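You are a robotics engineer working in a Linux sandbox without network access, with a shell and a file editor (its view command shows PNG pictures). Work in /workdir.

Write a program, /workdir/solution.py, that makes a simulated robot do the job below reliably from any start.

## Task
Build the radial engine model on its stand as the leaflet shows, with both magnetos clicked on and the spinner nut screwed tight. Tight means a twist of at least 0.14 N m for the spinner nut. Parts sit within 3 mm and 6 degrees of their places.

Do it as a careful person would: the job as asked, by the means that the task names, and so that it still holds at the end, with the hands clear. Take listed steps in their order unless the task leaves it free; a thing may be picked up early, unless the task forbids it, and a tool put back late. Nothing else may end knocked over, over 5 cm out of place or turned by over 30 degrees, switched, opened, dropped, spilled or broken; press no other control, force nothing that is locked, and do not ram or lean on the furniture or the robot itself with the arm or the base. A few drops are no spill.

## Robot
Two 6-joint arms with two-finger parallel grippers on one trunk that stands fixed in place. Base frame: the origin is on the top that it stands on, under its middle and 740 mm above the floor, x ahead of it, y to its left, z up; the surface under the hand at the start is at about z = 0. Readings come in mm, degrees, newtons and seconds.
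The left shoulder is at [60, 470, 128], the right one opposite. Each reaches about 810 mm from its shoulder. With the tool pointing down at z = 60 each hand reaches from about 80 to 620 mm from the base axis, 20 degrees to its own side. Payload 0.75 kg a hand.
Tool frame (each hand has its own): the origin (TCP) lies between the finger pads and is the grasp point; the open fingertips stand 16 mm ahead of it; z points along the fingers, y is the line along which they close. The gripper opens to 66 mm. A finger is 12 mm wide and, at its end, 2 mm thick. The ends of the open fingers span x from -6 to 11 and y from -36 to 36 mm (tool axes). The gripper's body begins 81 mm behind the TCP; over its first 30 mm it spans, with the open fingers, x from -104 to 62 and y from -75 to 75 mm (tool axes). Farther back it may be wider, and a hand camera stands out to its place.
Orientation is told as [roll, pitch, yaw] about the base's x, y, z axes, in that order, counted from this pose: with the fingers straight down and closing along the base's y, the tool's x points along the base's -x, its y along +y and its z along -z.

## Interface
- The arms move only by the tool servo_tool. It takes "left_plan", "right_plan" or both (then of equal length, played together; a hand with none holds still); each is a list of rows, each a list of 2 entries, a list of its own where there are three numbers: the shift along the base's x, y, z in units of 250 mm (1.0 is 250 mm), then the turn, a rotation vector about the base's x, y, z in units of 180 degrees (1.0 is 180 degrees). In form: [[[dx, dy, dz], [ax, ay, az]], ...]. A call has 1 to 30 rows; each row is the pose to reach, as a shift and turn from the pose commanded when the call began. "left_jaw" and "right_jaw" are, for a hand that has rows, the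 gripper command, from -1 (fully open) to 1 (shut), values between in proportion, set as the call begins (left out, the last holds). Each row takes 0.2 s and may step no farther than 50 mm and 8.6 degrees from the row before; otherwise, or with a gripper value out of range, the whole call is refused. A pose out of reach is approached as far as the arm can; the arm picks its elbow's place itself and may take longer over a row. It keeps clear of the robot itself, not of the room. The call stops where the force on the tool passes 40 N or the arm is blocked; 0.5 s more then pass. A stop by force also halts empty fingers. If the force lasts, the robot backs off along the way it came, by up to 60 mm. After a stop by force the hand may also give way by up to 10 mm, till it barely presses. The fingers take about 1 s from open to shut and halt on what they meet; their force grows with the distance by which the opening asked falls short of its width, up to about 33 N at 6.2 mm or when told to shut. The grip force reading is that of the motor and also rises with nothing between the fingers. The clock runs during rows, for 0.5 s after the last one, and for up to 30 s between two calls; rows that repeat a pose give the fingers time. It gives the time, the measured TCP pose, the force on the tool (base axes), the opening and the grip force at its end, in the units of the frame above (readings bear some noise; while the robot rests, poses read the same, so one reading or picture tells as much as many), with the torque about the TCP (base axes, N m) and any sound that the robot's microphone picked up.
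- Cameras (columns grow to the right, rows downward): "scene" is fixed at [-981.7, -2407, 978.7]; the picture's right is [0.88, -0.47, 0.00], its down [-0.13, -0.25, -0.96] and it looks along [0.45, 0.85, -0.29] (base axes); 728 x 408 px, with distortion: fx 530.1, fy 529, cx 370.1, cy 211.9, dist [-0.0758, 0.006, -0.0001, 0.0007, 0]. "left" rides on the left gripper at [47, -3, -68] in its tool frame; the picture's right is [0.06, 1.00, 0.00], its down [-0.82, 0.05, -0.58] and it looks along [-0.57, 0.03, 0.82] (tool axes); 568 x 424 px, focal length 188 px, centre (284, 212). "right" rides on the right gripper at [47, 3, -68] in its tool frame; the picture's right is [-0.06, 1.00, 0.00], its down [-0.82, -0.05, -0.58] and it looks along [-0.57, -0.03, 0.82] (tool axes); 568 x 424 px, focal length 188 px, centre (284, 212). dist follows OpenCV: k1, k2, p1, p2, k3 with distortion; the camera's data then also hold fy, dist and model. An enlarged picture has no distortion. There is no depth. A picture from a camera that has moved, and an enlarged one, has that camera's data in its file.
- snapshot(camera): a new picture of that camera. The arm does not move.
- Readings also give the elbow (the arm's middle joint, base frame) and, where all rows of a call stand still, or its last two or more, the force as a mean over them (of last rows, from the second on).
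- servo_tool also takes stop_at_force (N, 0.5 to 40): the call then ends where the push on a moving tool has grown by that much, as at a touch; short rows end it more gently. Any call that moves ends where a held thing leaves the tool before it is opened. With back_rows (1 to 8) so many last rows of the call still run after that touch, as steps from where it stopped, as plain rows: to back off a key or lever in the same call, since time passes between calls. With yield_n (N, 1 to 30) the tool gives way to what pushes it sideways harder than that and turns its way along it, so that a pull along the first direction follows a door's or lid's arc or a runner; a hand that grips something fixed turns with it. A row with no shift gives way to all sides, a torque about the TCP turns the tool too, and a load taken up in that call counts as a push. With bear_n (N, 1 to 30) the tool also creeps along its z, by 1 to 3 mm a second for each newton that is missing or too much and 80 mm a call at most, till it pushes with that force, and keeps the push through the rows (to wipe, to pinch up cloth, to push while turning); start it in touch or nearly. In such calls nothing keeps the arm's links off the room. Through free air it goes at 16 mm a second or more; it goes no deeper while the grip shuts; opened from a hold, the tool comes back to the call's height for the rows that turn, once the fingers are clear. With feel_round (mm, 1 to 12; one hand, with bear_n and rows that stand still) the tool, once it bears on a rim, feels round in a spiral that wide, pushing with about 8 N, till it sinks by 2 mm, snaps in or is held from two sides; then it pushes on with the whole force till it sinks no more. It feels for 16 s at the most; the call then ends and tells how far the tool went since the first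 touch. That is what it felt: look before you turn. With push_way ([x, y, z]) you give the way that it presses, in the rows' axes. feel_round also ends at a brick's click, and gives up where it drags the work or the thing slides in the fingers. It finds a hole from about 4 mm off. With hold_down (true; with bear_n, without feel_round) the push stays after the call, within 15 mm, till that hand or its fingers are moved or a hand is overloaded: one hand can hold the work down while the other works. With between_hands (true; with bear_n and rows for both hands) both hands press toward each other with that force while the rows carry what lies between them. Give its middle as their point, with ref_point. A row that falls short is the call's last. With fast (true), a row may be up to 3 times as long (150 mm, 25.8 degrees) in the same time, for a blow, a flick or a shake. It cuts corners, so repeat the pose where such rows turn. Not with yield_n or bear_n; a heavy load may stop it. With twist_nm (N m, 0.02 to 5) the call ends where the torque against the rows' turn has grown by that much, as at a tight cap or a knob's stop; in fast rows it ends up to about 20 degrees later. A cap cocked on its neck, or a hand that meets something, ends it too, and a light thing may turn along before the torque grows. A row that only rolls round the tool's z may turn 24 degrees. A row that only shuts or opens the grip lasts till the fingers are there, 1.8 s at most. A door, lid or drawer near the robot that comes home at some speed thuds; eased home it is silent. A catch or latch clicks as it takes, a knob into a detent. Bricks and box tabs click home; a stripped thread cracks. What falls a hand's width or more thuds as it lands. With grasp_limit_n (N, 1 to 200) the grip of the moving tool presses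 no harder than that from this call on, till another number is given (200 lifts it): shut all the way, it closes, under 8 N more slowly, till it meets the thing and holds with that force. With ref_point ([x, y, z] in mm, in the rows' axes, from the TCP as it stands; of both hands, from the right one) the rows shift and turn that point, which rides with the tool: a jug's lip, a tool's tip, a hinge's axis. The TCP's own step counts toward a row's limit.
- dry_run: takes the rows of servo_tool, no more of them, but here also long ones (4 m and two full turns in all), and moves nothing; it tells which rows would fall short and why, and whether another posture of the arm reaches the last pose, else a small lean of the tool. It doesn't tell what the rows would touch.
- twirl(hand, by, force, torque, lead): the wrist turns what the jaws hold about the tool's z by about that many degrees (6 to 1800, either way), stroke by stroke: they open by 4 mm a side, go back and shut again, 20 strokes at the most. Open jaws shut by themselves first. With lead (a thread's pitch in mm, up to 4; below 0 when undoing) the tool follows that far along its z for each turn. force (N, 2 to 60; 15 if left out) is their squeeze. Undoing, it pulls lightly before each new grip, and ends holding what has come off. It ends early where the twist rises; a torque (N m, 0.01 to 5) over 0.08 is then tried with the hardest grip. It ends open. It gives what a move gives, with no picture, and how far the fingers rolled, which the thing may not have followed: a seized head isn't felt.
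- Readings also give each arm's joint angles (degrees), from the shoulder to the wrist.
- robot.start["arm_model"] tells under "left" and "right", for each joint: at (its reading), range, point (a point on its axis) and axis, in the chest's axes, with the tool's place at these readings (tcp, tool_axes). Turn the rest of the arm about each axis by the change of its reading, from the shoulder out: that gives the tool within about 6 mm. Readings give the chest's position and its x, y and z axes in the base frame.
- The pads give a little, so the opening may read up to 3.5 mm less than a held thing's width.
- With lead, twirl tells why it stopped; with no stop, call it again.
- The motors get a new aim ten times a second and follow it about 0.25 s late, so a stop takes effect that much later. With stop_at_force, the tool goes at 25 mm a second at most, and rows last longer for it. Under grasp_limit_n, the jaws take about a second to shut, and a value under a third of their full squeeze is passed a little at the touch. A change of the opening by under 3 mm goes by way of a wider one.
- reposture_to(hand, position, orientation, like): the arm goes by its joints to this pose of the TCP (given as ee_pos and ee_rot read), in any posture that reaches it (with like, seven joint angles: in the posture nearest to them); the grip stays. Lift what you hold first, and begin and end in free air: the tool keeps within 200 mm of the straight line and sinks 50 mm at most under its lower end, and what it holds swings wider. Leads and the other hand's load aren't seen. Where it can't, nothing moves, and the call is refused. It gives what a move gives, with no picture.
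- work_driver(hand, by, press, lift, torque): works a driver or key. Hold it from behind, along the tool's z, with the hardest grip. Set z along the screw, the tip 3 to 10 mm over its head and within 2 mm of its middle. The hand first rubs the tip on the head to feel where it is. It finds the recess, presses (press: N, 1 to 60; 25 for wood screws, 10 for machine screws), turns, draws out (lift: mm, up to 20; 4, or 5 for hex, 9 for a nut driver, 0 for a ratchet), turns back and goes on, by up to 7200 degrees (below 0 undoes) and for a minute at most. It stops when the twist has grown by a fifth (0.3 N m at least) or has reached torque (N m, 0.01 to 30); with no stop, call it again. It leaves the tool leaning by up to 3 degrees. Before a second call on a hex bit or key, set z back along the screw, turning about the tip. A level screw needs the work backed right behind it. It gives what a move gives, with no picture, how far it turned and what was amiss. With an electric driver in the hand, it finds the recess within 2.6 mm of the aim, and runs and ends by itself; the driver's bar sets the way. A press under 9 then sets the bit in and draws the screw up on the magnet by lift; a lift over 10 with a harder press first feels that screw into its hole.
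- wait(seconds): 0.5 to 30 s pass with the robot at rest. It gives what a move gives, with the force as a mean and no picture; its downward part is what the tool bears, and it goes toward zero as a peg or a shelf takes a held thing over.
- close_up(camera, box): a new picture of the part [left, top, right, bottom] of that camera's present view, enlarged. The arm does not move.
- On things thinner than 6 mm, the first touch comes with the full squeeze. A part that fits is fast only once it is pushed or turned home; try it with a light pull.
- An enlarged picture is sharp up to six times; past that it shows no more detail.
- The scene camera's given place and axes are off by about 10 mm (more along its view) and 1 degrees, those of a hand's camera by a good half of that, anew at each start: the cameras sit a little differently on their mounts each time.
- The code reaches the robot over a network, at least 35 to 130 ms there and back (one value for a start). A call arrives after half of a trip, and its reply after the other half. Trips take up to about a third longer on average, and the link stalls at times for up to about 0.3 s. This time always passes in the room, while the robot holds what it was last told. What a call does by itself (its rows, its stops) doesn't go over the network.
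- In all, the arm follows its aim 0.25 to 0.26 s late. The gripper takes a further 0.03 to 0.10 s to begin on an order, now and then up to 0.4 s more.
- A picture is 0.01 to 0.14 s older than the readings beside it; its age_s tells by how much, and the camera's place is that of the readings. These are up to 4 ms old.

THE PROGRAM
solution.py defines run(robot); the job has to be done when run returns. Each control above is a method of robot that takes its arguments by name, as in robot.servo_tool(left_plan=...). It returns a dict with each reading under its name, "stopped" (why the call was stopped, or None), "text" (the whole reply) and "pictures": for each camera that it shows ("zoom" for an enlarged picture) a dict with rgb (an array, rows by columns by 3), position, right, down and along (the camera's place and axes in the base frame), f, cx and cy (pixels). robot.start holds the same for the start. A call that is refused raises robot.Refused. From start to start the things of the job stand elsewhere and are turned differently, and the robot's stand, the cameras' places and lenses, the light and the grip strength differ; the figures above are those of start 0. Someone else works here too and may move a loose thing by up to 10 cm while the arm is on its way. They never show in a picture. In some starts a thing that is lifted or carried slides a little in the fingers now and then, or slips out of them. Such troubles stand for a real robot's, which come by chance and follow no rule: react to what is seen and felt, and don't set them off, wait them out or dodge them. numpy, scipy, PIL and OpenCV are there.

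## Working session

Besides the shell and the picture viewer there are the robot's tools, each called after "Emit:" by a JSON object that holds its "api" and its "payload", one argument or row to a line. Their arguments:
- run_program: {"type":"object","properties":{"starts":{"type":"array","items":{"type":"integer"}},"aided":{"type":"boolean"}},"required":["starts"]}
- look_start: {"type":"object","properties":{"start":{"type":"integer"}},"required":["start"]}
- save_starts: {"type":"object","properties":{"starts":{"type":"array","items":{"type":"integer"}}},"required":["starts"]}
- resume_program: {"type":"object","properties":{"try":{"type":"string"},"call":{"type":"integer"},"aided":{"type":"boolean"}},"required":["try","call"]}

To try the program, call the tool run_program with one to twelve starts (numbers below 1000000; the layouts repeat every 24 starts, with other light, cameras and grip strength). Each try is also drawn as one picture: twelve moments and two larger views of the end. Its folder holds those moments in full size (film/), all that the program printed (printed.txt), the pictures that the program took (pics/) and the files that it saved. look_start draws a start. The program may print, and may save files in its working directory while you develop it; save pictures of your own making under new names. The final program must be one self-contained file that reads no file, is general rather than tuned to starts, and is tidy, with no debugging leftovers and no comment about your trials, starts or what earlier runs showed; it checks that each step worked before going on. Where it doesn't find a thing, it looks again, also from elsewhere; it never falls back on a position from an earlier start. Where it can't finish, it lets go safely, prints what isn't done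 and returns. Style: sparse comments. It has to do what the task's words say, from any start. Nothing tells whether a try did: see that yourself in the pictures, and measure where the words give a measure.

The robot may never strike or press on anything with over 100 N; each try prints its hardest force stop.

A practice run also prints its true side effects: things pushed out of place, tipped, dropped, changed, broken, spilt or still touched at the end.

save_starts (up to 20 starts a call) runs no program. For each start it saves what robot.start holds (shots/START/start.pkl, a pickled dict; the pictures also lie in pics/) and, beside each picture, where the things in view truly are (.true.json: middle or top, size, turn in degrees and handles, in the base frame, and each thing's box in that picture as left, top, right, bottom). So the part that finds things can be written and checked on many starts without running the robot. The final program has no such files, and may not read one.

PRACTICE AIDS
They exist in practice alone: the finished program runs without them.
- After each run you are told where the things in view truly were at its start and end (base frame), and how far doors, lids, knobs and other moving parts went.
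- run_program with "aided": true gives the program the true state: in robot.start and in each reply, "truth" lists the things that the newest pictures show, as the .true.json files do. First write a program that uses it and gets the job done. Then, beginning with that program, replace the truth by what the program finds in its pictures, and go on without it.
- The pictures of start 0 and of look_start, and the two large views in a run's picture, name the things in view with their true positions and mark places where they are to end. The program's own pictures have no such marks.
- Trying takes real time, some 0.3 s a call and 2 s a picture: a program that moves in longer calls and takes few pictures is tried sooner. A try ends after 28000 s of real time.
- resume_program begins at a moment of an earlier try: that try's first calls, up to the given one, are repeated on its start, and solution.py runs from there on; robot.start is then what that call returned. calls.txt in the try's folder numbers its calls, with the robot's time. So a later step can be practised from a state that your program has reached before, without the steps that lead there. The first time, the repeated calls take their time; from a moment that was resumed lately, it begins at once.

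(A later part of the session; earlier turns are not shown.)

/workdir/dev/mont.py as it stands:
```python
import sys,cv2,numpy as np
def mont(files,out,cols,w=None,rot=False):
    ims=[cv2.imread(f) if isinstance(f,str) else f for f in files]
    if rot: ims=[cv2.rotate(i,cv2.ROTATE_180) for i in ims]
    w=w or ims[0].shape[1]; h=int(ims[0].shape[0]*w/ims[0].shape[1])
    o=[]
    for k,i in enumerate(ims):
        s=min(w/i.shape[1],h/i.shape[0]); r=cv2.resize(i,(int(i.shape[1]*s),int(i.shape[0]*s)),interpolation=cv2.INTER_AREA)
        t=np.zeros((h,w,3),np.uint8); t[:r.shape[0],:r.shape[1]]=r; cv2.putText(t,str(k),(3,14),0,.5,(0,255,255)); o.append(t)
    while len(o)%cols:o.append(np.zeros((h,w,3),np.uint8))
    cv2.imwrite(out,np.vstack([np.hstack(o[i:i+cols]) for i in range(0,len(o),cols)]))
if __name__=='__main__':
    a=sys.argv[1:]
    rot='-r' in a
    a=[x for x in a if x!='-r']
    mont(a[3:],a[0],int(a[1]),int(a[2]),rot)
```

View /workdir/dev/m.png

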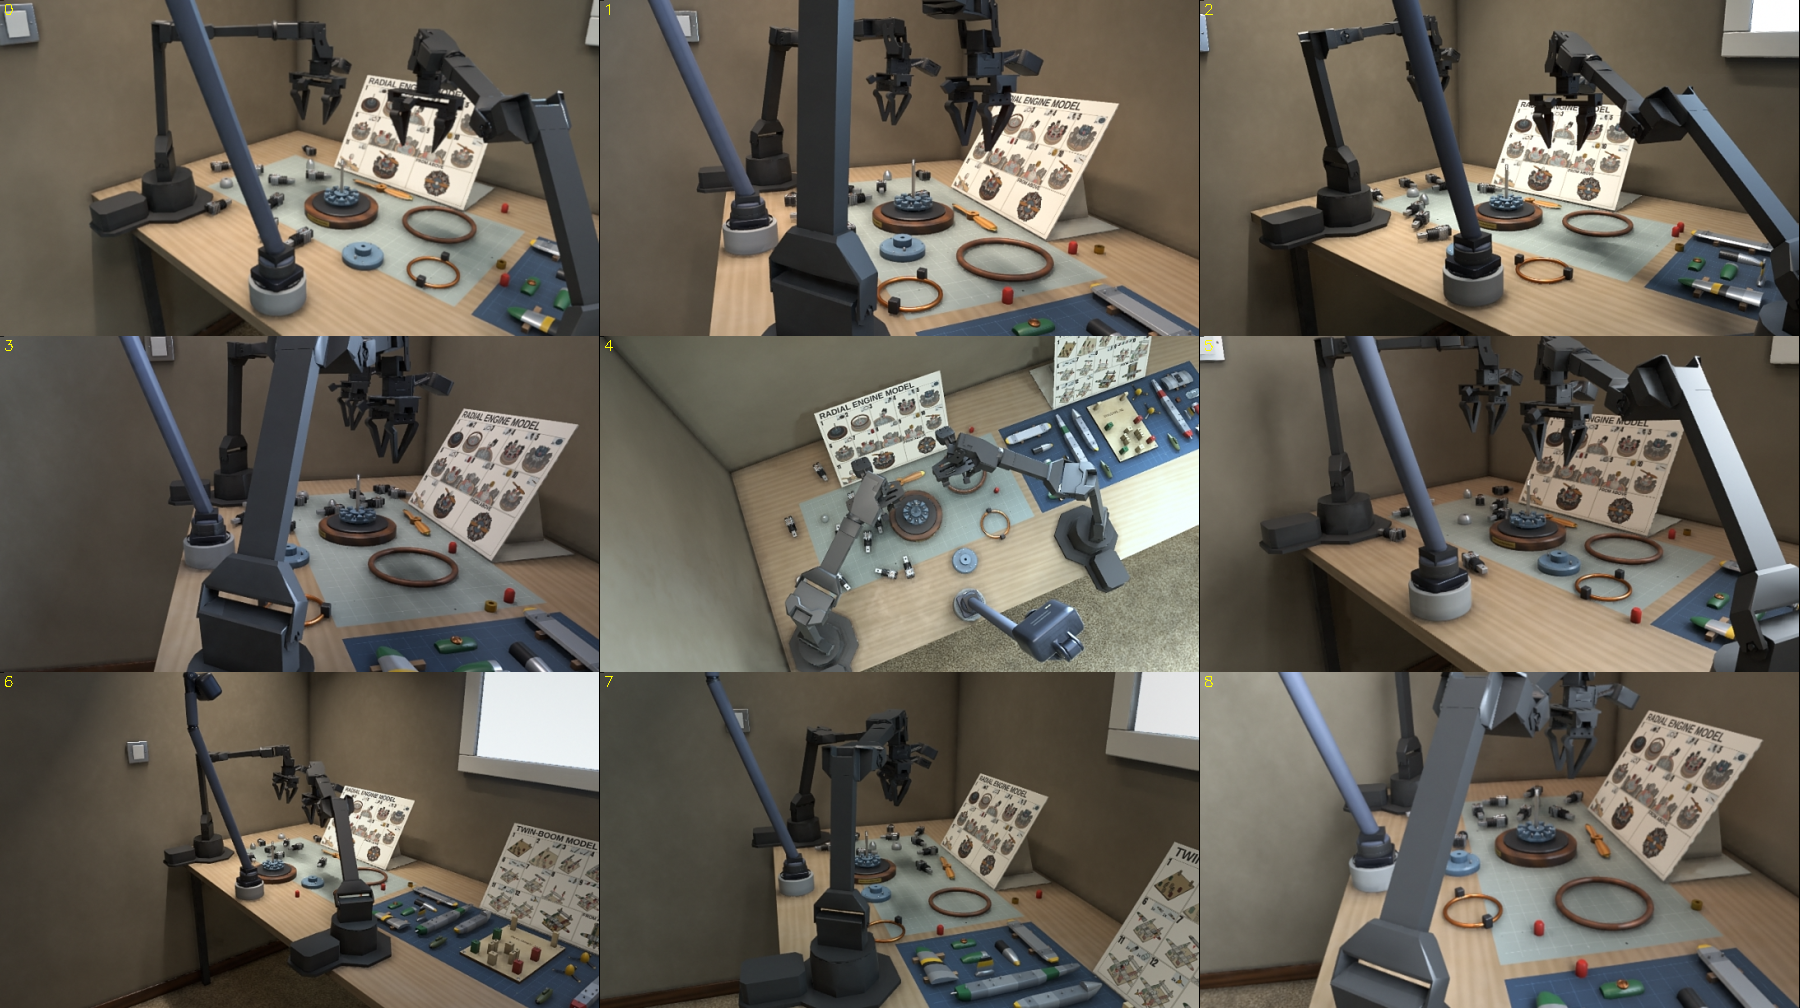

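Emit:
{"api": "run_program", "payload": {
  "starts": [1],
  "aided": true
}}

```text
start 1: the program ran to its end; ended at 4 s after 10 calls; force stops 0; side effects: none; picture: runs/004_start1/film.png
truly, at the start (base frame, mm): engine stand middle [322.0, 81.0, 69.0], turned -177.0 degrees; exhaust ring middle [430.0, -130.0, 6.0], turned -90.0 degrees; engine cylinder middle [110.0, 277.0, 15.0], turned 62.0 degrees; engine cylinder middle [348.0, 227.0, 15.0], turned -158.0 degrees; engine cylinder middle [469.0, 241.0, 15.0], turned 0.0 degrees; engine cylinder middle [123.0, 196.0, 15.0], turned 3.0 degrees; engine cylinder middle [567.0, 328.0, 15.0], turned 12.0 degrees; engine cylinder middle [208.0, 368.0, 15.0], turned 29.0 degrees; engine cylinder middle [131.0, 115.0, 15.0], turned 28.0 degrees; engine cylinder middle [424.0, 432.0, 15.0], turned -91.0 degrees; engine cylinder middle [318.0, 365.0, 15.0], turned 98.0 degrees; front crankcase middle [143.0, -67.0, 15.0], turned 26.0 degrees; ignition ring middle [247.0, -253.0, 10.0], turned -79.0 degrees; gear housing middle [254.0, 256.0, 11.0], turned 126.0 degrees; brass spacer middle [572.0, -279.0, 6.0], turned 88.0 degrees; wooden propeller middle [500.0, 90.0, 7.0], turned -89.0 degrees
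truly, at the end (base frame, mm): engine stand middle [322.0, 81.0, 69.0], turned -177.0 degrees; exhaust ring middle [430.0, -130.0, 6.0], turned -90.0 degrees; engine cylinder middle [110.0, 277.0, 15.0], turned 62.0 degrees; engine cylinder middle [348.0, 227.0, 15.0], turned -158.0 degrees; engine cylinder middle [469.0, 241.0, 15.0], turned 0.0 degrees; engine cylinder middle [123.0, 196.0, 15.0], turned 3.0 degrees; engine cylinder middle [567.0, 328.0, 15.0], turned 12.0 degrees; engine cylinder middle [208.0, 368.0, 15.0], turned 29.0 degrees; engine cylinder middle [131.0, 115.0, 15.0], turned 28.0 degrees; engine cylinder middle [424.0, 432.0, 15.0], turned -91.0 degrees; engine cylinder middle [318.0, 365.0, 15.0], turned 98.0 degrees; front crankcase middle [143.0, -67.0, 15.0], turned 26.0 degrees; ignition ring middle [247.0, -253.0, 10.0], turned -79.0 degrees; gear housing middle [254.0, 256.0, 11.0], turned 126.0 degrees; brass spacer middle [572.0, -279.0, 6.0], turned 88.0 degrees; wooden propeller middle [500.0, 90.0, 7.0], turned -89.0 degrees
]
left_elbow: [164.4, 332.2, 380.1]
right_ee_pos: [329.8, -272.7, 220.5]
right_ee_rot: [-0.5, 1.1, 0.5]
right_force: [4.8, 4.1, 3.3]
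right_wrist_torque: [-0.06, 0.01, -0.07]
right_finger_gap: 66.1
right_gripper_force: 0.0
right_joint angles: [36.0, -4.0, 0.0, 96.1, 0.2, 89.1, 35.5]
right_elbow: [94.0, -446.9, 430.7]
right joints allow a turn about the tool's z of: [140.0, -210.0]
chest position: [0.0, 0.1, 128.1]
chest axes: [[1.0, 0.0, 0.0], [0.0, 1.0, 0.0], [0.0, 0.0, 1.0]]
dict_keys(['stopped', 'text', 'time', 'left_ee_pos', 'left_ee_rot', 'left_force', 'left_wrist_torque', 'left_finger_gap', 'left_gripper_force', 'left_joint angles', 'left_elbow', 'right_ee_pos', 'right_ee_rot', 'right_force', 'right_wrist_torque', 'right_finger_gap', 'right_gripper_force', 'right_joint angles', 'right_elbow', "right joints allow a turn about the tool's z of", 'chest position', 'chest axes', 'truth', 'pictures']) {}
time: 3.3
left_ee_pos: [392.4, 70.3, 249.4]
left_ee_rot: [0.9, -4.1, -0.6]
left_force: [-4.0, 4.3, -2.2]
left_wrist_torque: [-0.04, 0.0, -0.02]
left_finger_gap: 66.0
left_gripper_force: 0.0
left_joint angles: [51.7, 44.5, 0.0, 15.9, -4.2, 117.8, 49.1]
left_elbow: [216.9, 273.1, 299.5]
left hand out of reach, approached as far as the arm can: row 3 (row 3: the arm is stretched; short by 9.0 mm and 1.0 degrees)
right_ee_pos: [329.5, -273.1, 220.4]
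right_ee_rot: [-0.5, 1.1, 0.5]
right_force: [4.5, 3.9, 1.6]
right_wrist_torque: [-0.03, -0.02, -0.07]
right_finger_gap: 66.1
right_gripper_force: 0.0
right_joint angles: [36.0, -4.1, 0.0, 96.2, 0.2, 89.0, 35.5]
right_elbow: [91.7, -446.5, 430.1]
left joints allow a turn about the tool's z of: [220.0, -120.0]
chest position: [0.0, 0.1, 128.1]
chest axes: [[1.0, 0.0, 0.0], [0.0, 1.0, 0.0], [0.0, 0.0, 1.0]]
dict_keys(['stopped', 'text', 'time', 'left_ee_pos', 'left_ee_rot', 'left_force', 'left_wrist_torque', 'left_finger_gap', 'left_gripper_force', 'left_joint angles', 'left_elbow', 'left hand out of reach, approached as far as the arm can', 'right_ee_pos', 'right_ee_rot', 'right_force', 'right_wrist_torque', 'right_finger_gap', 'right_gripper_force', 'right_joint angles', 'right_elbow', "left joints allow a turn about the tool's z of", 'chest position', 'chest axes', 'truth', 'pictures']) {}
1.84 times; it has an f, cx and cy of its own
5.65 times; it has an f, cx and cy of its own
5.65 times; it has an f, cx and cy of its own
5.65 times; it has an f, cx and cy of its own
5.65 times; it has an f, cx and cy of its own
```

```bash
cd /workdir; ls -R runs/004_start1; cat runs/004_start1/calls.txt; head -c 6000 runs/004_start1/printed.txt | tail -c 2500; python3 dev/mont.py -r dev/m.png 3 600 runs/004_start1/pics/*zoom.png runs/004_start1/pics/*[1-9]_left.png
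```

```text
runs/004_start1:
calls.txt
film
film.png
pics
printed.txt
solution.py

runs/004_start1/film:
00_0s.png
01_0s.png
02_0s.png
03_0s.png
04_0s.png
05_0s.png
06_4s.png
07_4s.png
08_4s.png
09_4s.png
10_4s.png
11_4s.png

runs/004_start1/pics:
000_left.json
000_left.png
000_right.json
000_right.png
000_scene.json
000_scene.png
001_zoom.json
001_zoom.png
002_zoom.json
002_zoom.png
005_left.json
005_left.png
006_zoom.json
006_zoom.png
007_zoom.json
007_zoom.png
008_zoom.json
008_zoom.png
009_zoom.json
009_zoom.png
010_zoom.json
010_zoom.png
1 0.1 s close_up
2 0.1 s close_up
3 1.9 s servo_tool
4 3.3 s servo_tool
5 3.4 s snapshot
6 3.4 s close_up
7 3.5 s close_up
8 3.6 s close_up
9 3.6 s close_up
10 3.7 s close_up
]
left_elbow: [164.4, 332.2, 380.1]
right_ee_pos: [329.8, -272.7, 220.5]
right_ee_rot: [-0.5, 1.1, 0.5]
right_force: [4.8, 4.1, 3.3]
right_wrist_torque: [-0.06, 0.01, -0.07]
right_finger_gap: 66.1
right_gripper_force: 0.0
right_joint angles: [36.0, -4.0, 0.0, 96.1, 0.2, 89.1, 35.5]
right_elbow: [94.0, -446.9, 430.7]
right joints allow a turn about the tool's z of: [140.0, -210.0]
chest position: [0.0, 0.1, 128.1]
chest axes: [[1.0, 0.0, 0.0], [0.0, 1.0, 0.0], [0.0, 0.0, 1.0]]
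dict_keys(['stopped', 'text', 'time', 'left_ee_pos', 'left_ee_rot', 'left_force', 'left_wrist_torque', 'left_finger_gap', 'left_gripper_force', 'left_joint angles', 'left_elbow', 'right_ee_pos', 'right_ee_rot', 'right_force', 'right_wrist_torque', 'right_finger_gap', 'right_gripper_force', 'right_joint angles', 'right_elbow', "right joints allow a turn about the tool's z of", 'chest position', 'chest axes', 'truth', 'pictures']) {}
time: 3.3
left_ee_pos: [392.4, 70.3, 249.4]
left_ee_rot: [0.9, -4.1, -0.6]
left_force: [-4.0, 4.3, -2.2]
left_wrist_torque: [-0.04, 0.0, -0.02]
left_finger_gap: 66.0
left_gripper_force: 0.0
left_joint angles: [51.7, 44.5, 0.0, 15.9, -4.2, 117.8, 49.1]
left_elbow: [216.9, 273.1, 299.5]
left hand out of reach, approached as far as the arm can: row 3 (row 3: the arm is stretched; short by 9.0 mm and 1.0 degrees)
right_ee_pos: [329.5, -273.1, 220.4]
right_ee_rot: [-0.5, 1.1, 0.5]
right_force: [4.5, 3.9, 1.6]
right_wrist_torque: [-0.03, -0.02, -0.07]
right_finger_gap: 66.1
right_gripper_force: 0.0
right_joint angles: [36.0, -4.1, 0.0, 96.2, 0.2, 89.0, 35.5]
right_elbow: [91.7, -446.5, 430.1]
left joints allow a turn about the tool's z of: [220.0, -120.0]
chest position: [0.0, 0.1, 128.1]
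chest axes: [[1.0, 0.0, 0.0], [0.0, 1.0, 0.0], [0.0, 0.0, 1.0]]
dict_keys(['stopped', 'text', 'time', 'left_ee_pos', 'left_ee_rot', 'left_force', 'left_wrist_torque', 'left_finger_gap', 'left_gripper_force', 'left_joint angles', 'left_elbow', 'left hand out of reach, approached as far as the arm can', 'right_ee_pos', 'right_ee_rot', 'right_force', 'right_wrist_torque', 'right_finger_gap', 'right_gripper_force', 'right_joint angles', 'right_elbow', "left joints allow a turn about the tool's z of", 'chest position', 'chest axes', 'truth', 'pictures']) {}
1.84 times; it has an f, cx and cy of its own
5.65 times; it has an f, cx and cy of its own
5.65 times; it has an f, cx and cy of its own
5.65 times; it has an f, cx and cy of its own
5.65 times; it has an f, cx and cy of its own
```

View /workdir/dev/m.png

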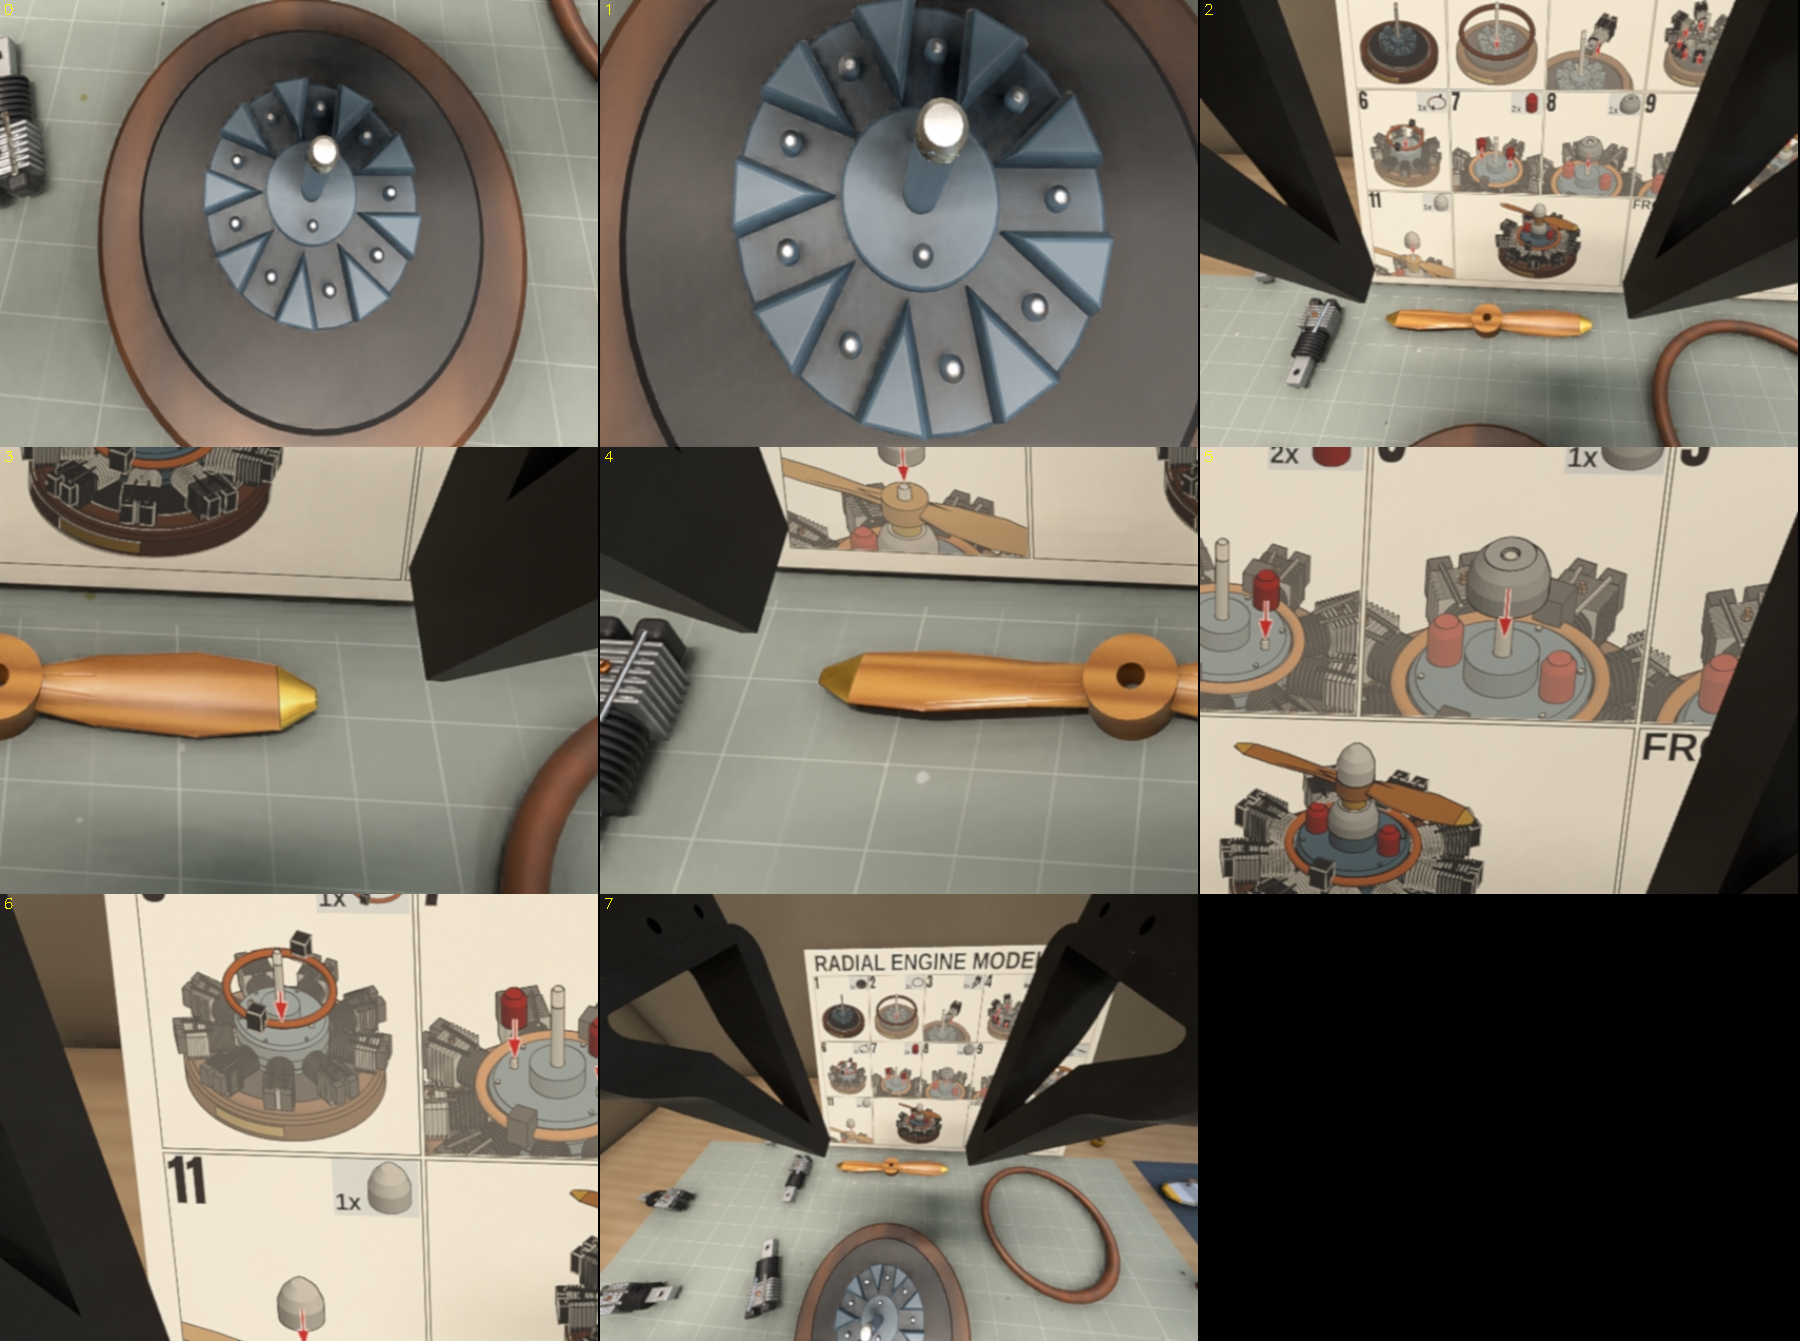

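```bash
cd /workdir; cat runs/004_start1/pics/001_zoom.json; echo; grep -o "left_ee_pos.*" -m1 runs/004_start1/printed.txt; grep -m1 "engine stand" runs/004_start1/printed.txt | head -c 700
cat > solution.py <<'E'
import numpy as np, cv2
def run(robot):
    s=robot.start
    def mv(d,rv,n,hand='left',**k):
        rows=[[list(np.array(d)*(i+1)/n/250),list(np.array(rv)*(i+1)/n/180)] for i in range(n)]
        return robot.servo_tool(**{hand+'_plan':rows},**k)
    mv([50,-550,60],[0,0,0],18,'right')
    mv([0,200,60],[0,0,0],8,'left')
    c=s['pictures']['scene']
    def px(p):
        R=np.array([c['right'],c['down'],c['along']]); q=R@(np.array(p)-c['position'])
        K=np.array([[c['f'],0,c['cx']],[0,c['fy'],c['cy']],[0,0,1]])
        return cv2.projectPoints(q[None],np.zeros(3),np.zeros(3),K,c['dist'])[0].ravel()
    def z(u,v,w):
        robot.close_up(camera='scene',box=[int(u-w/2),int(v-w*.28),int(u+w/2),int(v+w*.28)])
    for u in (470,560):
        for v in (125,175,225): z(u,v,122)
    for t in s['truth']:
        if t['name'] in('engine stand','front crankcase','ignition ring','gear housing','brass spacer','wooden propeller'):
            z(*px(t['centre']),170 if 'stand' in t['name'] else 100)
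E
```

```text
{"position": [290.8, 100.3, 322.5], "right": [-0.0547, 0.9983, 0.0193], "down": [0.824, 0.0342, 0.5655], "along": [0.5638, 0.0468, -0.8246], "f": 569.1, "cx": 326.4, "cy": 581.5, "age_s": 0.029}
left_ee_pos: [337.6, 104.0, 253.2]
[{'name': 'engine stand', 'centre': [322.0, 81.0, 69.0], 'size': [180.0, 180.0, 138.0], 'yaw': -177.0, 'tilt': 0, 'foot_top_z': [0.0, 139.0]}, {'name': 'exhaust ring', 'centre': [430.0, -130.0, 6.0], 'size': [171.0, 168.0, 12.0], 'yaw': -90.0, 'tilt': 0, 'foot_top_z': [0.0, 12.0]}, {'name': 'engine cylinder', 'centre': [110.0, 277.0, 15.0], 'size': [74.0, 27.0, 30.0], 'yaw': 62.0, 'tilt': 0, 'foot_top_z': [0.0, 30.0]}, {'name': 'engine cylinder', 'centre': [348.0, 227.0, 15.0], 'size': [74.0, 27.0, 30.0], 'yaw': -158.0, 'tilt': 0, 'foot_top_z': [0.0, 30.0]}, {'name': 'engine cylinder', 'centre': [469.0, 241.0, 15.0], 'size': [74.0, 27.0, 30.0], 'yaw': 0.0, 'tilt': 0, 'foot_top_z': [0.0, 30.0
```

Emit:
{"api": "run_program", "payload": {
  "starts": [3],
  "aided": true
}}

```text
start 3: the program ran to its end; ended at 8 s after 14 calls; force stops 0; side effects: none; picture: runs/005_start3/film.png
truly, at the start (base frame, mm): engine stand middle [330.0, 130.0, 69.0], turned -90.0 degrees; exhaust ring middle [430.0, -80.0, 6.0], turned -90.0 degrees; engine cylinder middle [150.0, 101.0, 15.0], turned -3.0 degrees; engine cylinder middle [231.0, 271.0, 15.0], turned 13.0 degrees; engine cylinder middle [134.0, 179.0, 15.0], turned 25.0 degrees; engine cylinder middle [345.0, 358.0, 15.0], turned 130.0 degrees; engine cylinder middle [296.0, 566.0, 15.0], turned 157.0 degrees; engine cylinder middle [440.0, 305.0, 15.0], turned 131.0 degrees; engine cylinder middle [129.0, 354.0, 15.0], turned -175.0 degrees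; engine cylinder middle [580.0, 480.0, 15.0], turned -109.0 degrees; engine cylinder middle [331.0, 475.0, 15.0], turned -37.0 degrees; front crankcase middle [201.0, -34.0, 15.0], turned -174.0 degrees; ignition ring middle [253.0, -163.0, 10.0], turned -87.0 degrees; gear housing middle [230.0, 461.0, 11.0], turned 165.0 degrees; brass spacer middle [363.0, -252.0, 6.0], turned 134.0 degrees; wooden propeller middle [499.0, 129.0, 7.0], turned -88.0 degrees
truly, at the end (base frame, mm): engine stand middle [330.0, 130.0, 69.0], turned -90.0 degrees; exhaust ring middle [430.0, -80.0, 6.0], turned -90.0 degrees; engine cylinder middle [150.0, 101.0, 15.0], turned -3.0 degrees; engine cylinder middle [231.0, 271.0, 15.0], turned 13.0 degrees; engine cylinder middle [134.0, 179.0, 15.0], turned 25.0 degrees; engine cylinder middle [345.0, 358.0, 15.0], turned 130.0 degrees; engine cylinder middle [296.0, 566.0, 15.0], turned 157.0 degrees; engine cylinder middle [440.0, 305.0, 15.0], turned 131.0 degrees; engine cylinder middle [129.0, 354.0, 15.0], turned -175.0 degrees; engine cylinder middle [580.0, 480.0, 15.0], turned -109.0 degrees; engine cylinder middle [331.0, 475.0, 15.0], turned -37.0 degrees; front crankcase middle [201.0, -34.0, 15.0], turned -174.0 degrees; ignition ring middle [253.0, -163.0, 10.0], turned -87.0 degrees; gear housing middle [230.0, 461.0, 11.0], turned 165.0 degrees; brass spacer middle [363.0, -252.0, 6.0], turned 134.0 degrees; wooden propeller middle [499.0, 129.0, 7.0], turned -88.0 degrees
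```

```bash
cd /workdir; python3 dev/mont.py dev/m.png 2 728 runs/005_start3/pics/00{3,6,4,7,5,8}_zoom.png;  python3 dev/mont.py dev/m2.png 2 728 runs/005_start3/pics/0{09,10,11,12,13,14}_zoom.png
```

```text
[ WARN:0@0.012] global loadsave.cpp:275 findDecoder imread_('runs/005_start3/pics/003_zoom.png'): can't open/read file: check file path/integrity
Traceback (most recent call last):
  File "/workdir/dev/mont.py", line 16, in <module>
    mont(a[3:],a[0],int(a[1]),int(a[2]),rot)
    ~~~~^^^^^^^^^^^^^^^^^^^^^^^^^^^^^^^^^^^^
  File "/workdir/dev/mont.py", line 5, in mont
    w=w or ims[0].shape[1]; h=int(ims[0].shape[0]*w/ims[0].shape[1])
                                  ^^^^^^^^^^^^
AttributeError: 'NoneType' object has no attribute 'shape'
```

View /workdir/dev/m.png

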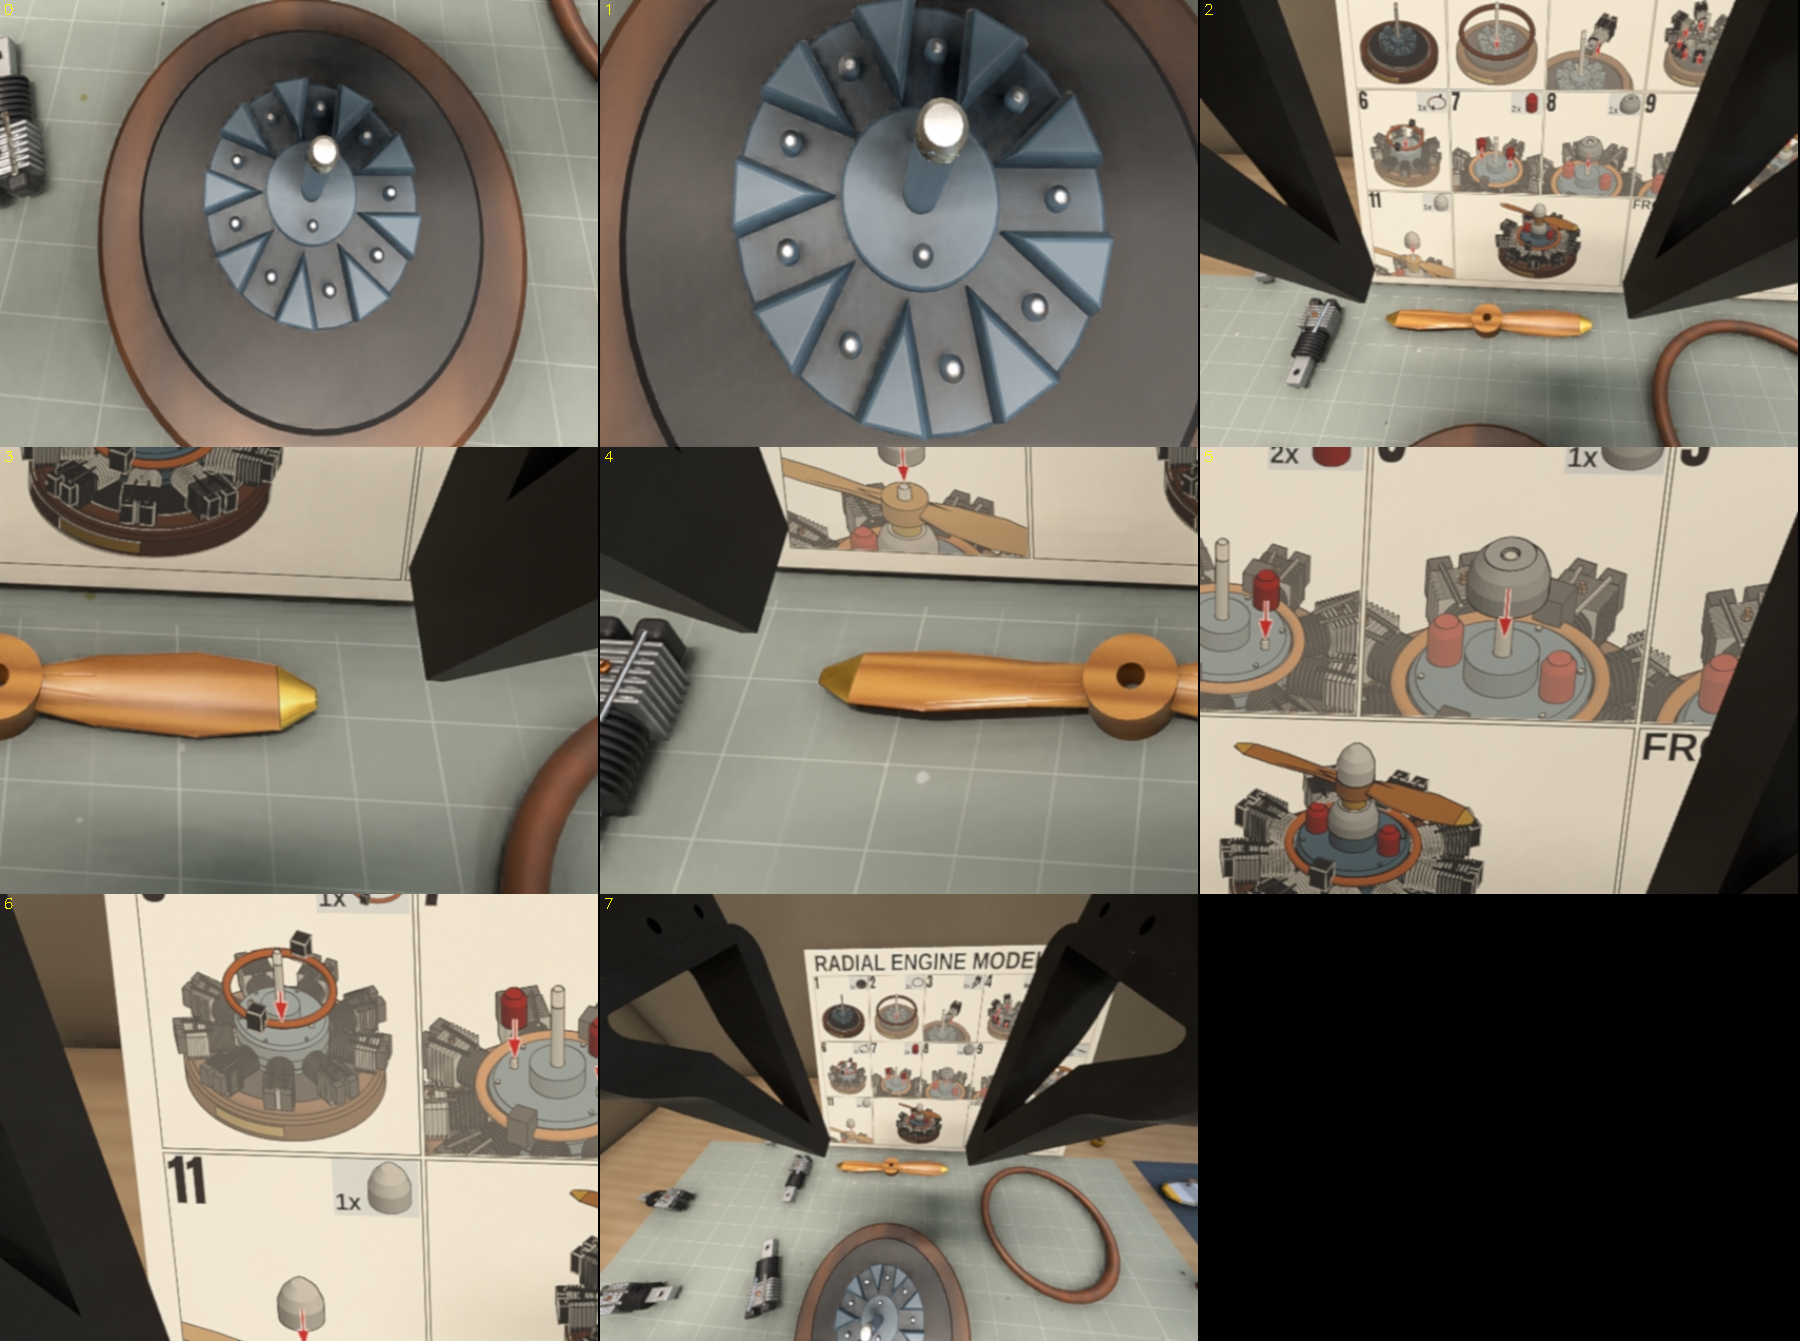

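View /workdir/dev/m2.png

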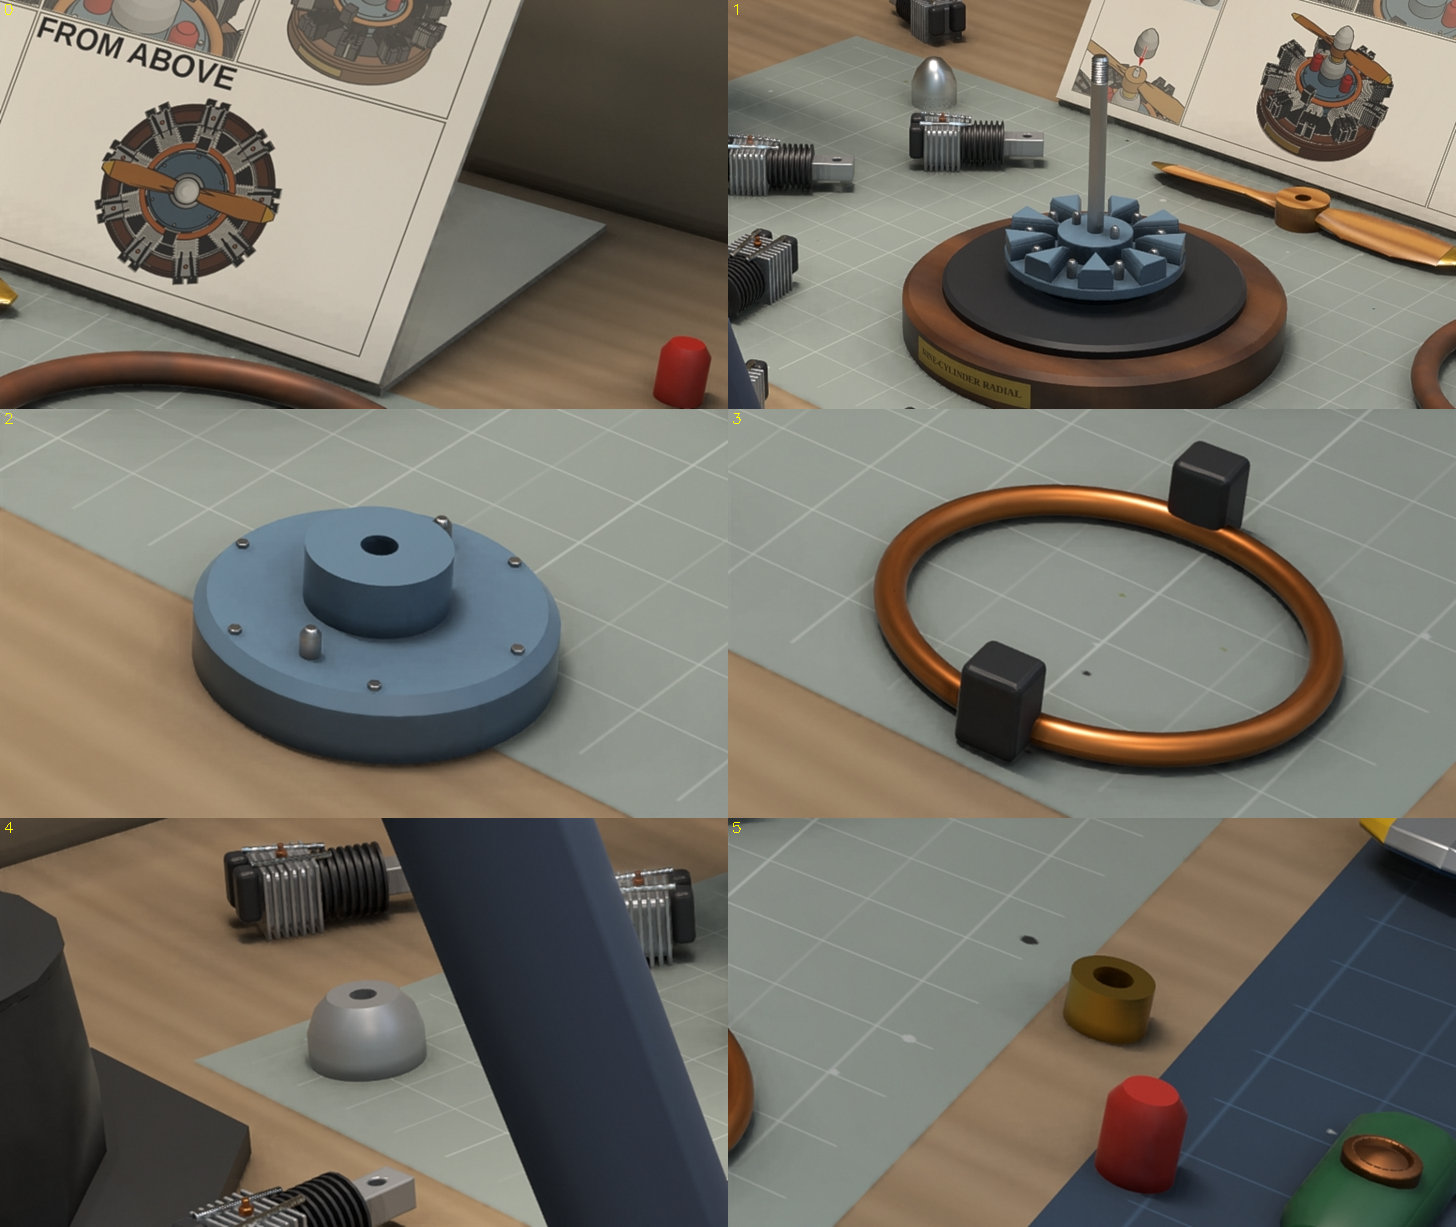

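```bash
cd /workdir; ls runs/005_start3/pics/*.png; python3 dev/mont.py dev/m.png 2 728 runs/005_start3/pics/00{4,7,5,8}_zoom.png
```

```text
runs/005_start3/pics/000_left.png
runs/005_start3/pics/000_right.png
runs/005_start3/pics/000_scene.png
runs/005_start3/pics/004_zoom.png
runs/005_start3/pics/005_zoom.png
runs/005_start3/pics/006_zoom.png
runs/005_start3/pics/007_zoom.png
runs/005_start3/pics/008_zoom.png
runs/005_start3/pics/009_zoom.png
runs/005_start3/pics/010_zoom.png
runs/005_start3/pics/011_zoom.png
runs/005_start3/pics/012_zoom.png
runs/005_start3/pics/013_zoom.png
runs/005_start3/pics/014_zoom.png
runs/005_start3/pics/015_zoom.png
```

View /workdir/dev/m.png

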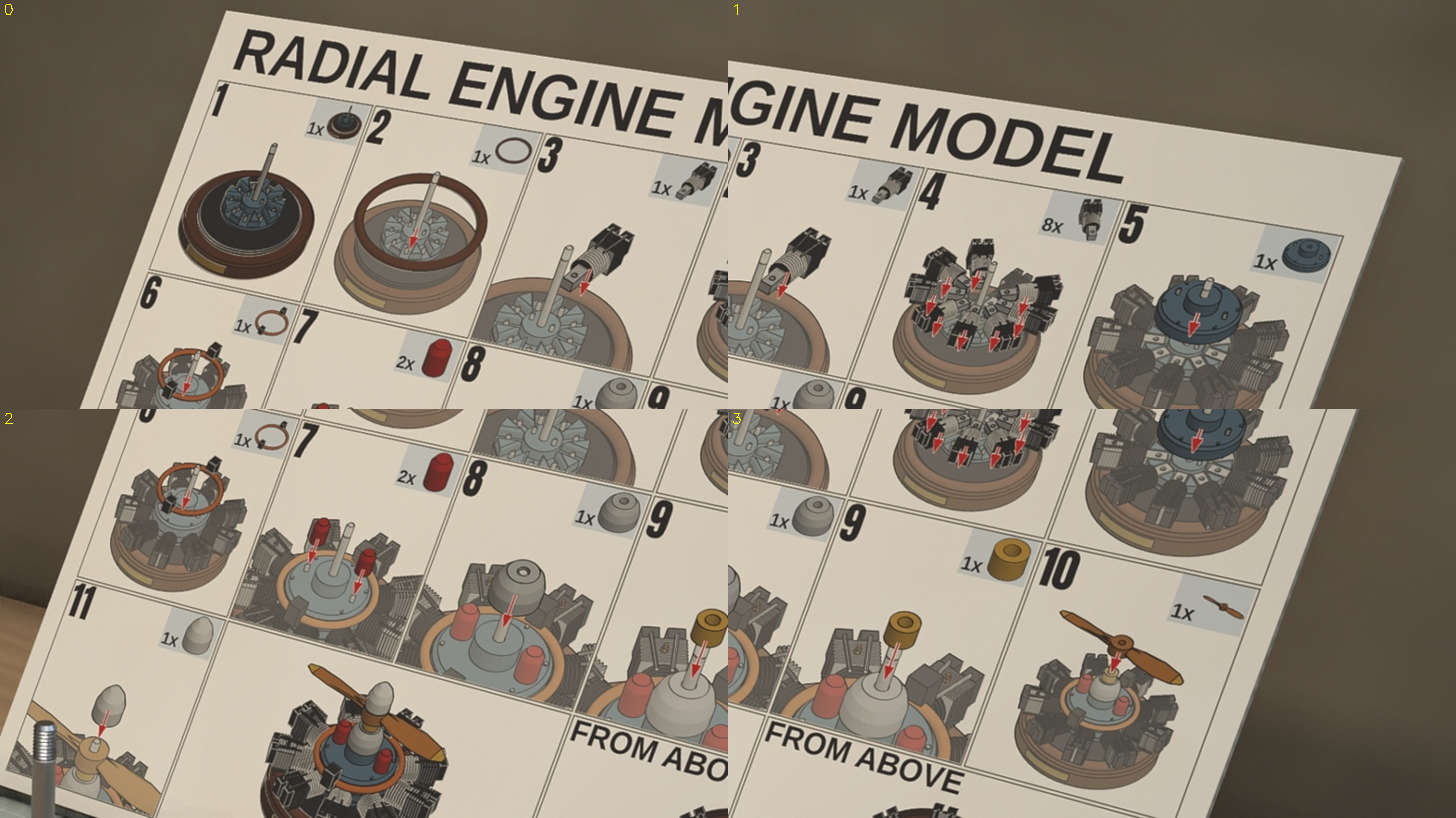

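```bash
cd /workdir; cat > dev/base0.py <<'E'
import numpy as np, cv2, pickle, time, os
from scipy.spatial.transform import Rotation as Rot
DOWN=np.diag([-1.,1,-1])
def rv(v): return Rot.from_rotvec(np.radians(v)).as_matrix()
def vr(R): return np.degrees(Rot.from_matrix(R).as_rotvec())
def ori(yaw,pitch=0,roll=0): return rv([0,0,yaw])@rv([0,pitch,0])@rv([roll,0,0])@DOWN
def T(R=np.eye(3),p=(0,0,0)):
    M=np.eye(4);M[:3,:3]=R;M[:3,3]=p;return M
def fk(h,q):
    s=-1 if h=='left' else 1
    return T(rv([0,0,s*q[0]]),(60,-s*470,128))@T(rv([0,q[1],0]))@T(rv([0,q[2],0]),(59.55,0,300))@T(rv([0,0,s*q[3]]),(0,0,300))@T(rv([0,q[4],0]))@T(rv([0,0,s*q[5]]),(0,0,199.7))
def ik(h,M):
    s=-1 if h=='left' else 1
    w=M[:3,3]-199.7*M[:3,2]-np.array((60,-s*470,128))
    a=np.degrees(np.arctan2(w[1],w[0]));r=np.hypot(w[0],w[1]);d=np.linalg.norm(w)
    L=np.hypot(59.55,300);o=np.degrees(np.arctan2(59.55,300))
    c=(d*d-L*L-9e4)/(600*L)
    if abs(c)>1: return None
    e=np.arccos(c)
    q2=np.degrees(np.arctan2(r,w[2])-np.arctan2(300*np.sin(e),L+300*c))-o;q3=np.degrees(e)+o
    W=(rv([0,0,a])@rv([0,q2+q3,0])).T@M[:3,:3]
    z=Rot.from_matrix(W).as_euler('ZYZ',degrees=True)
    return np.array([s*a,q2,q3,s*z[0],z[1],s*z[2]])
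def pose(r,h): return T(Rot.from_euler('xyz',r[h+'_ee_rot'],degrees=True).as_matrix()@DOWN,r[h+'_ee_pos'])
def joints(r,h): return np.delete(np.array(r[h+'_joint angles'],float),2)
class Rec:
    def __init__(s,robot):
        s.robot=robot;s.last=robot.start;s.log=[('start',{},s.strip(robot.start),'')];s.tag=''
    def strip(s,r):
        o=dict(r);o['pictures']={k:{a:b for a,b in v.items() if a!='rgb'} for k,v in r.get('pictures',{}).items()};return o
    def call(s,n,**k):
        r=getattr(s.robot,n)(**k)
        s.log.append((n,k,s.strip(r),s.tag))
        if 'left_ee_pos' in r: s.last=r
        return r
    def save(s): pickle.dump(s.log,open('log.pkl','wb'))
    def rel(s,h,d,t=(0,0,0),n=1,hold=0,**k):
        rows=[[list(np.array(d)*(i+1)/n/250),list(np.array(t)*(i+1)/n/180)] for i in range(n)]
        return s.call('servo_tool',**{h+'_plan':rows+rows[-1:]*hold},**k)
    def go(s,h,p,R,**k):
        q0=joints(s.last,h);q1=ik(h,T(R,p))
        if q1 is None or abs(q1[5])>173 or q1[4]>125 or q1[1]>69: print('unreach',p,q1);return None
        A=fk(h,q0)
        n=int(max(np.linalg.norm(A[:3,3]-p)/30,np.abs(q1-q0).max()/6,(abs(q1[5]-q0[5]-q1[0]+q0[0])+abs(q1[3]-q0[3]))/6,np.linalg.norm(vr(R@A[:3,:3].T))/5))+1
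        P=[fk(h,q0+(q1-q0)*(i+1)/n) for i in range(n)];P+=P[-1:]*2
        while P:
            c,P=P[:24],P[24:]
            r=s.call('servo_tool',**{h+'_plan':[[list((M[:3,3]-A[:3,3])/250),list(vr(M[:3,:3]@A[:3,:3].T)/180)] for M in c]},**k)
            A=c[-1]
        return r
E
cat dev/base0.py > solution.py; cat >> solution.py <<'E'
def run(robot):
    R=Rec(robot)
    print(os.getcwd(),os.path.exists('/workdir/dev'),os.cpu_count())
    t0=time.time()
    try:
        R.go('right',[330,-420,200],ori(0))
        R.go('left',[300,300,150],ori(-30))
        for ax in range(6):
            R.tag='step%d'%ax
            for sg,n in((1,10),(-1,20),(1,10)):
                for i in range(n):
                    v=np.zeros(6);v[ax]=sg*(1 if ax<3 else .4)
                    R.rel('left',v[:3],v[3:])
        R.tag='wait'
        for i in range(5): R.call('wait',seconds=2)
        print(time.time()-t0,R.last['time'])
        R.tag='fing'
        for j in(-1,-.5,0,.5,1,-1):
            R.rel('left',[0,0,0],hold=4,left_jaw=j); R.call('snapshot',camera='left')
        R.tag='view'
        S=np.array([330,130,40.])
        for yaw,pitch,dist in[(-50,0,170),(-50,-25,200),(-50,20,150),(-10,0,170),(30,0,170),(70,0,170),(110,0,170),(110,-15,190),(60,25,150),(0,25,150),(-90,20,150),(-90,0,170),(-130,0,170),(-170,0,170),(-210,0,170),(-210,20,160),(-130,-20,250),(-90,-20,280),(-60,-20,260),(-20,-15,230),(-50,0,260),(-50,0,170)]:
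            O=ori(yaw,pitch)
            p=S-dist*(O@np.array([-.57,0,.82]))
            if R.go('left',p,O):
                R.call('snapshot',camera='left');R.call('close_up',camera='left',box=[184,137,384,287])
        print(time.time()-t0,R.last['time'])
    finally: R.save()
E
```

```text
(no output)
```

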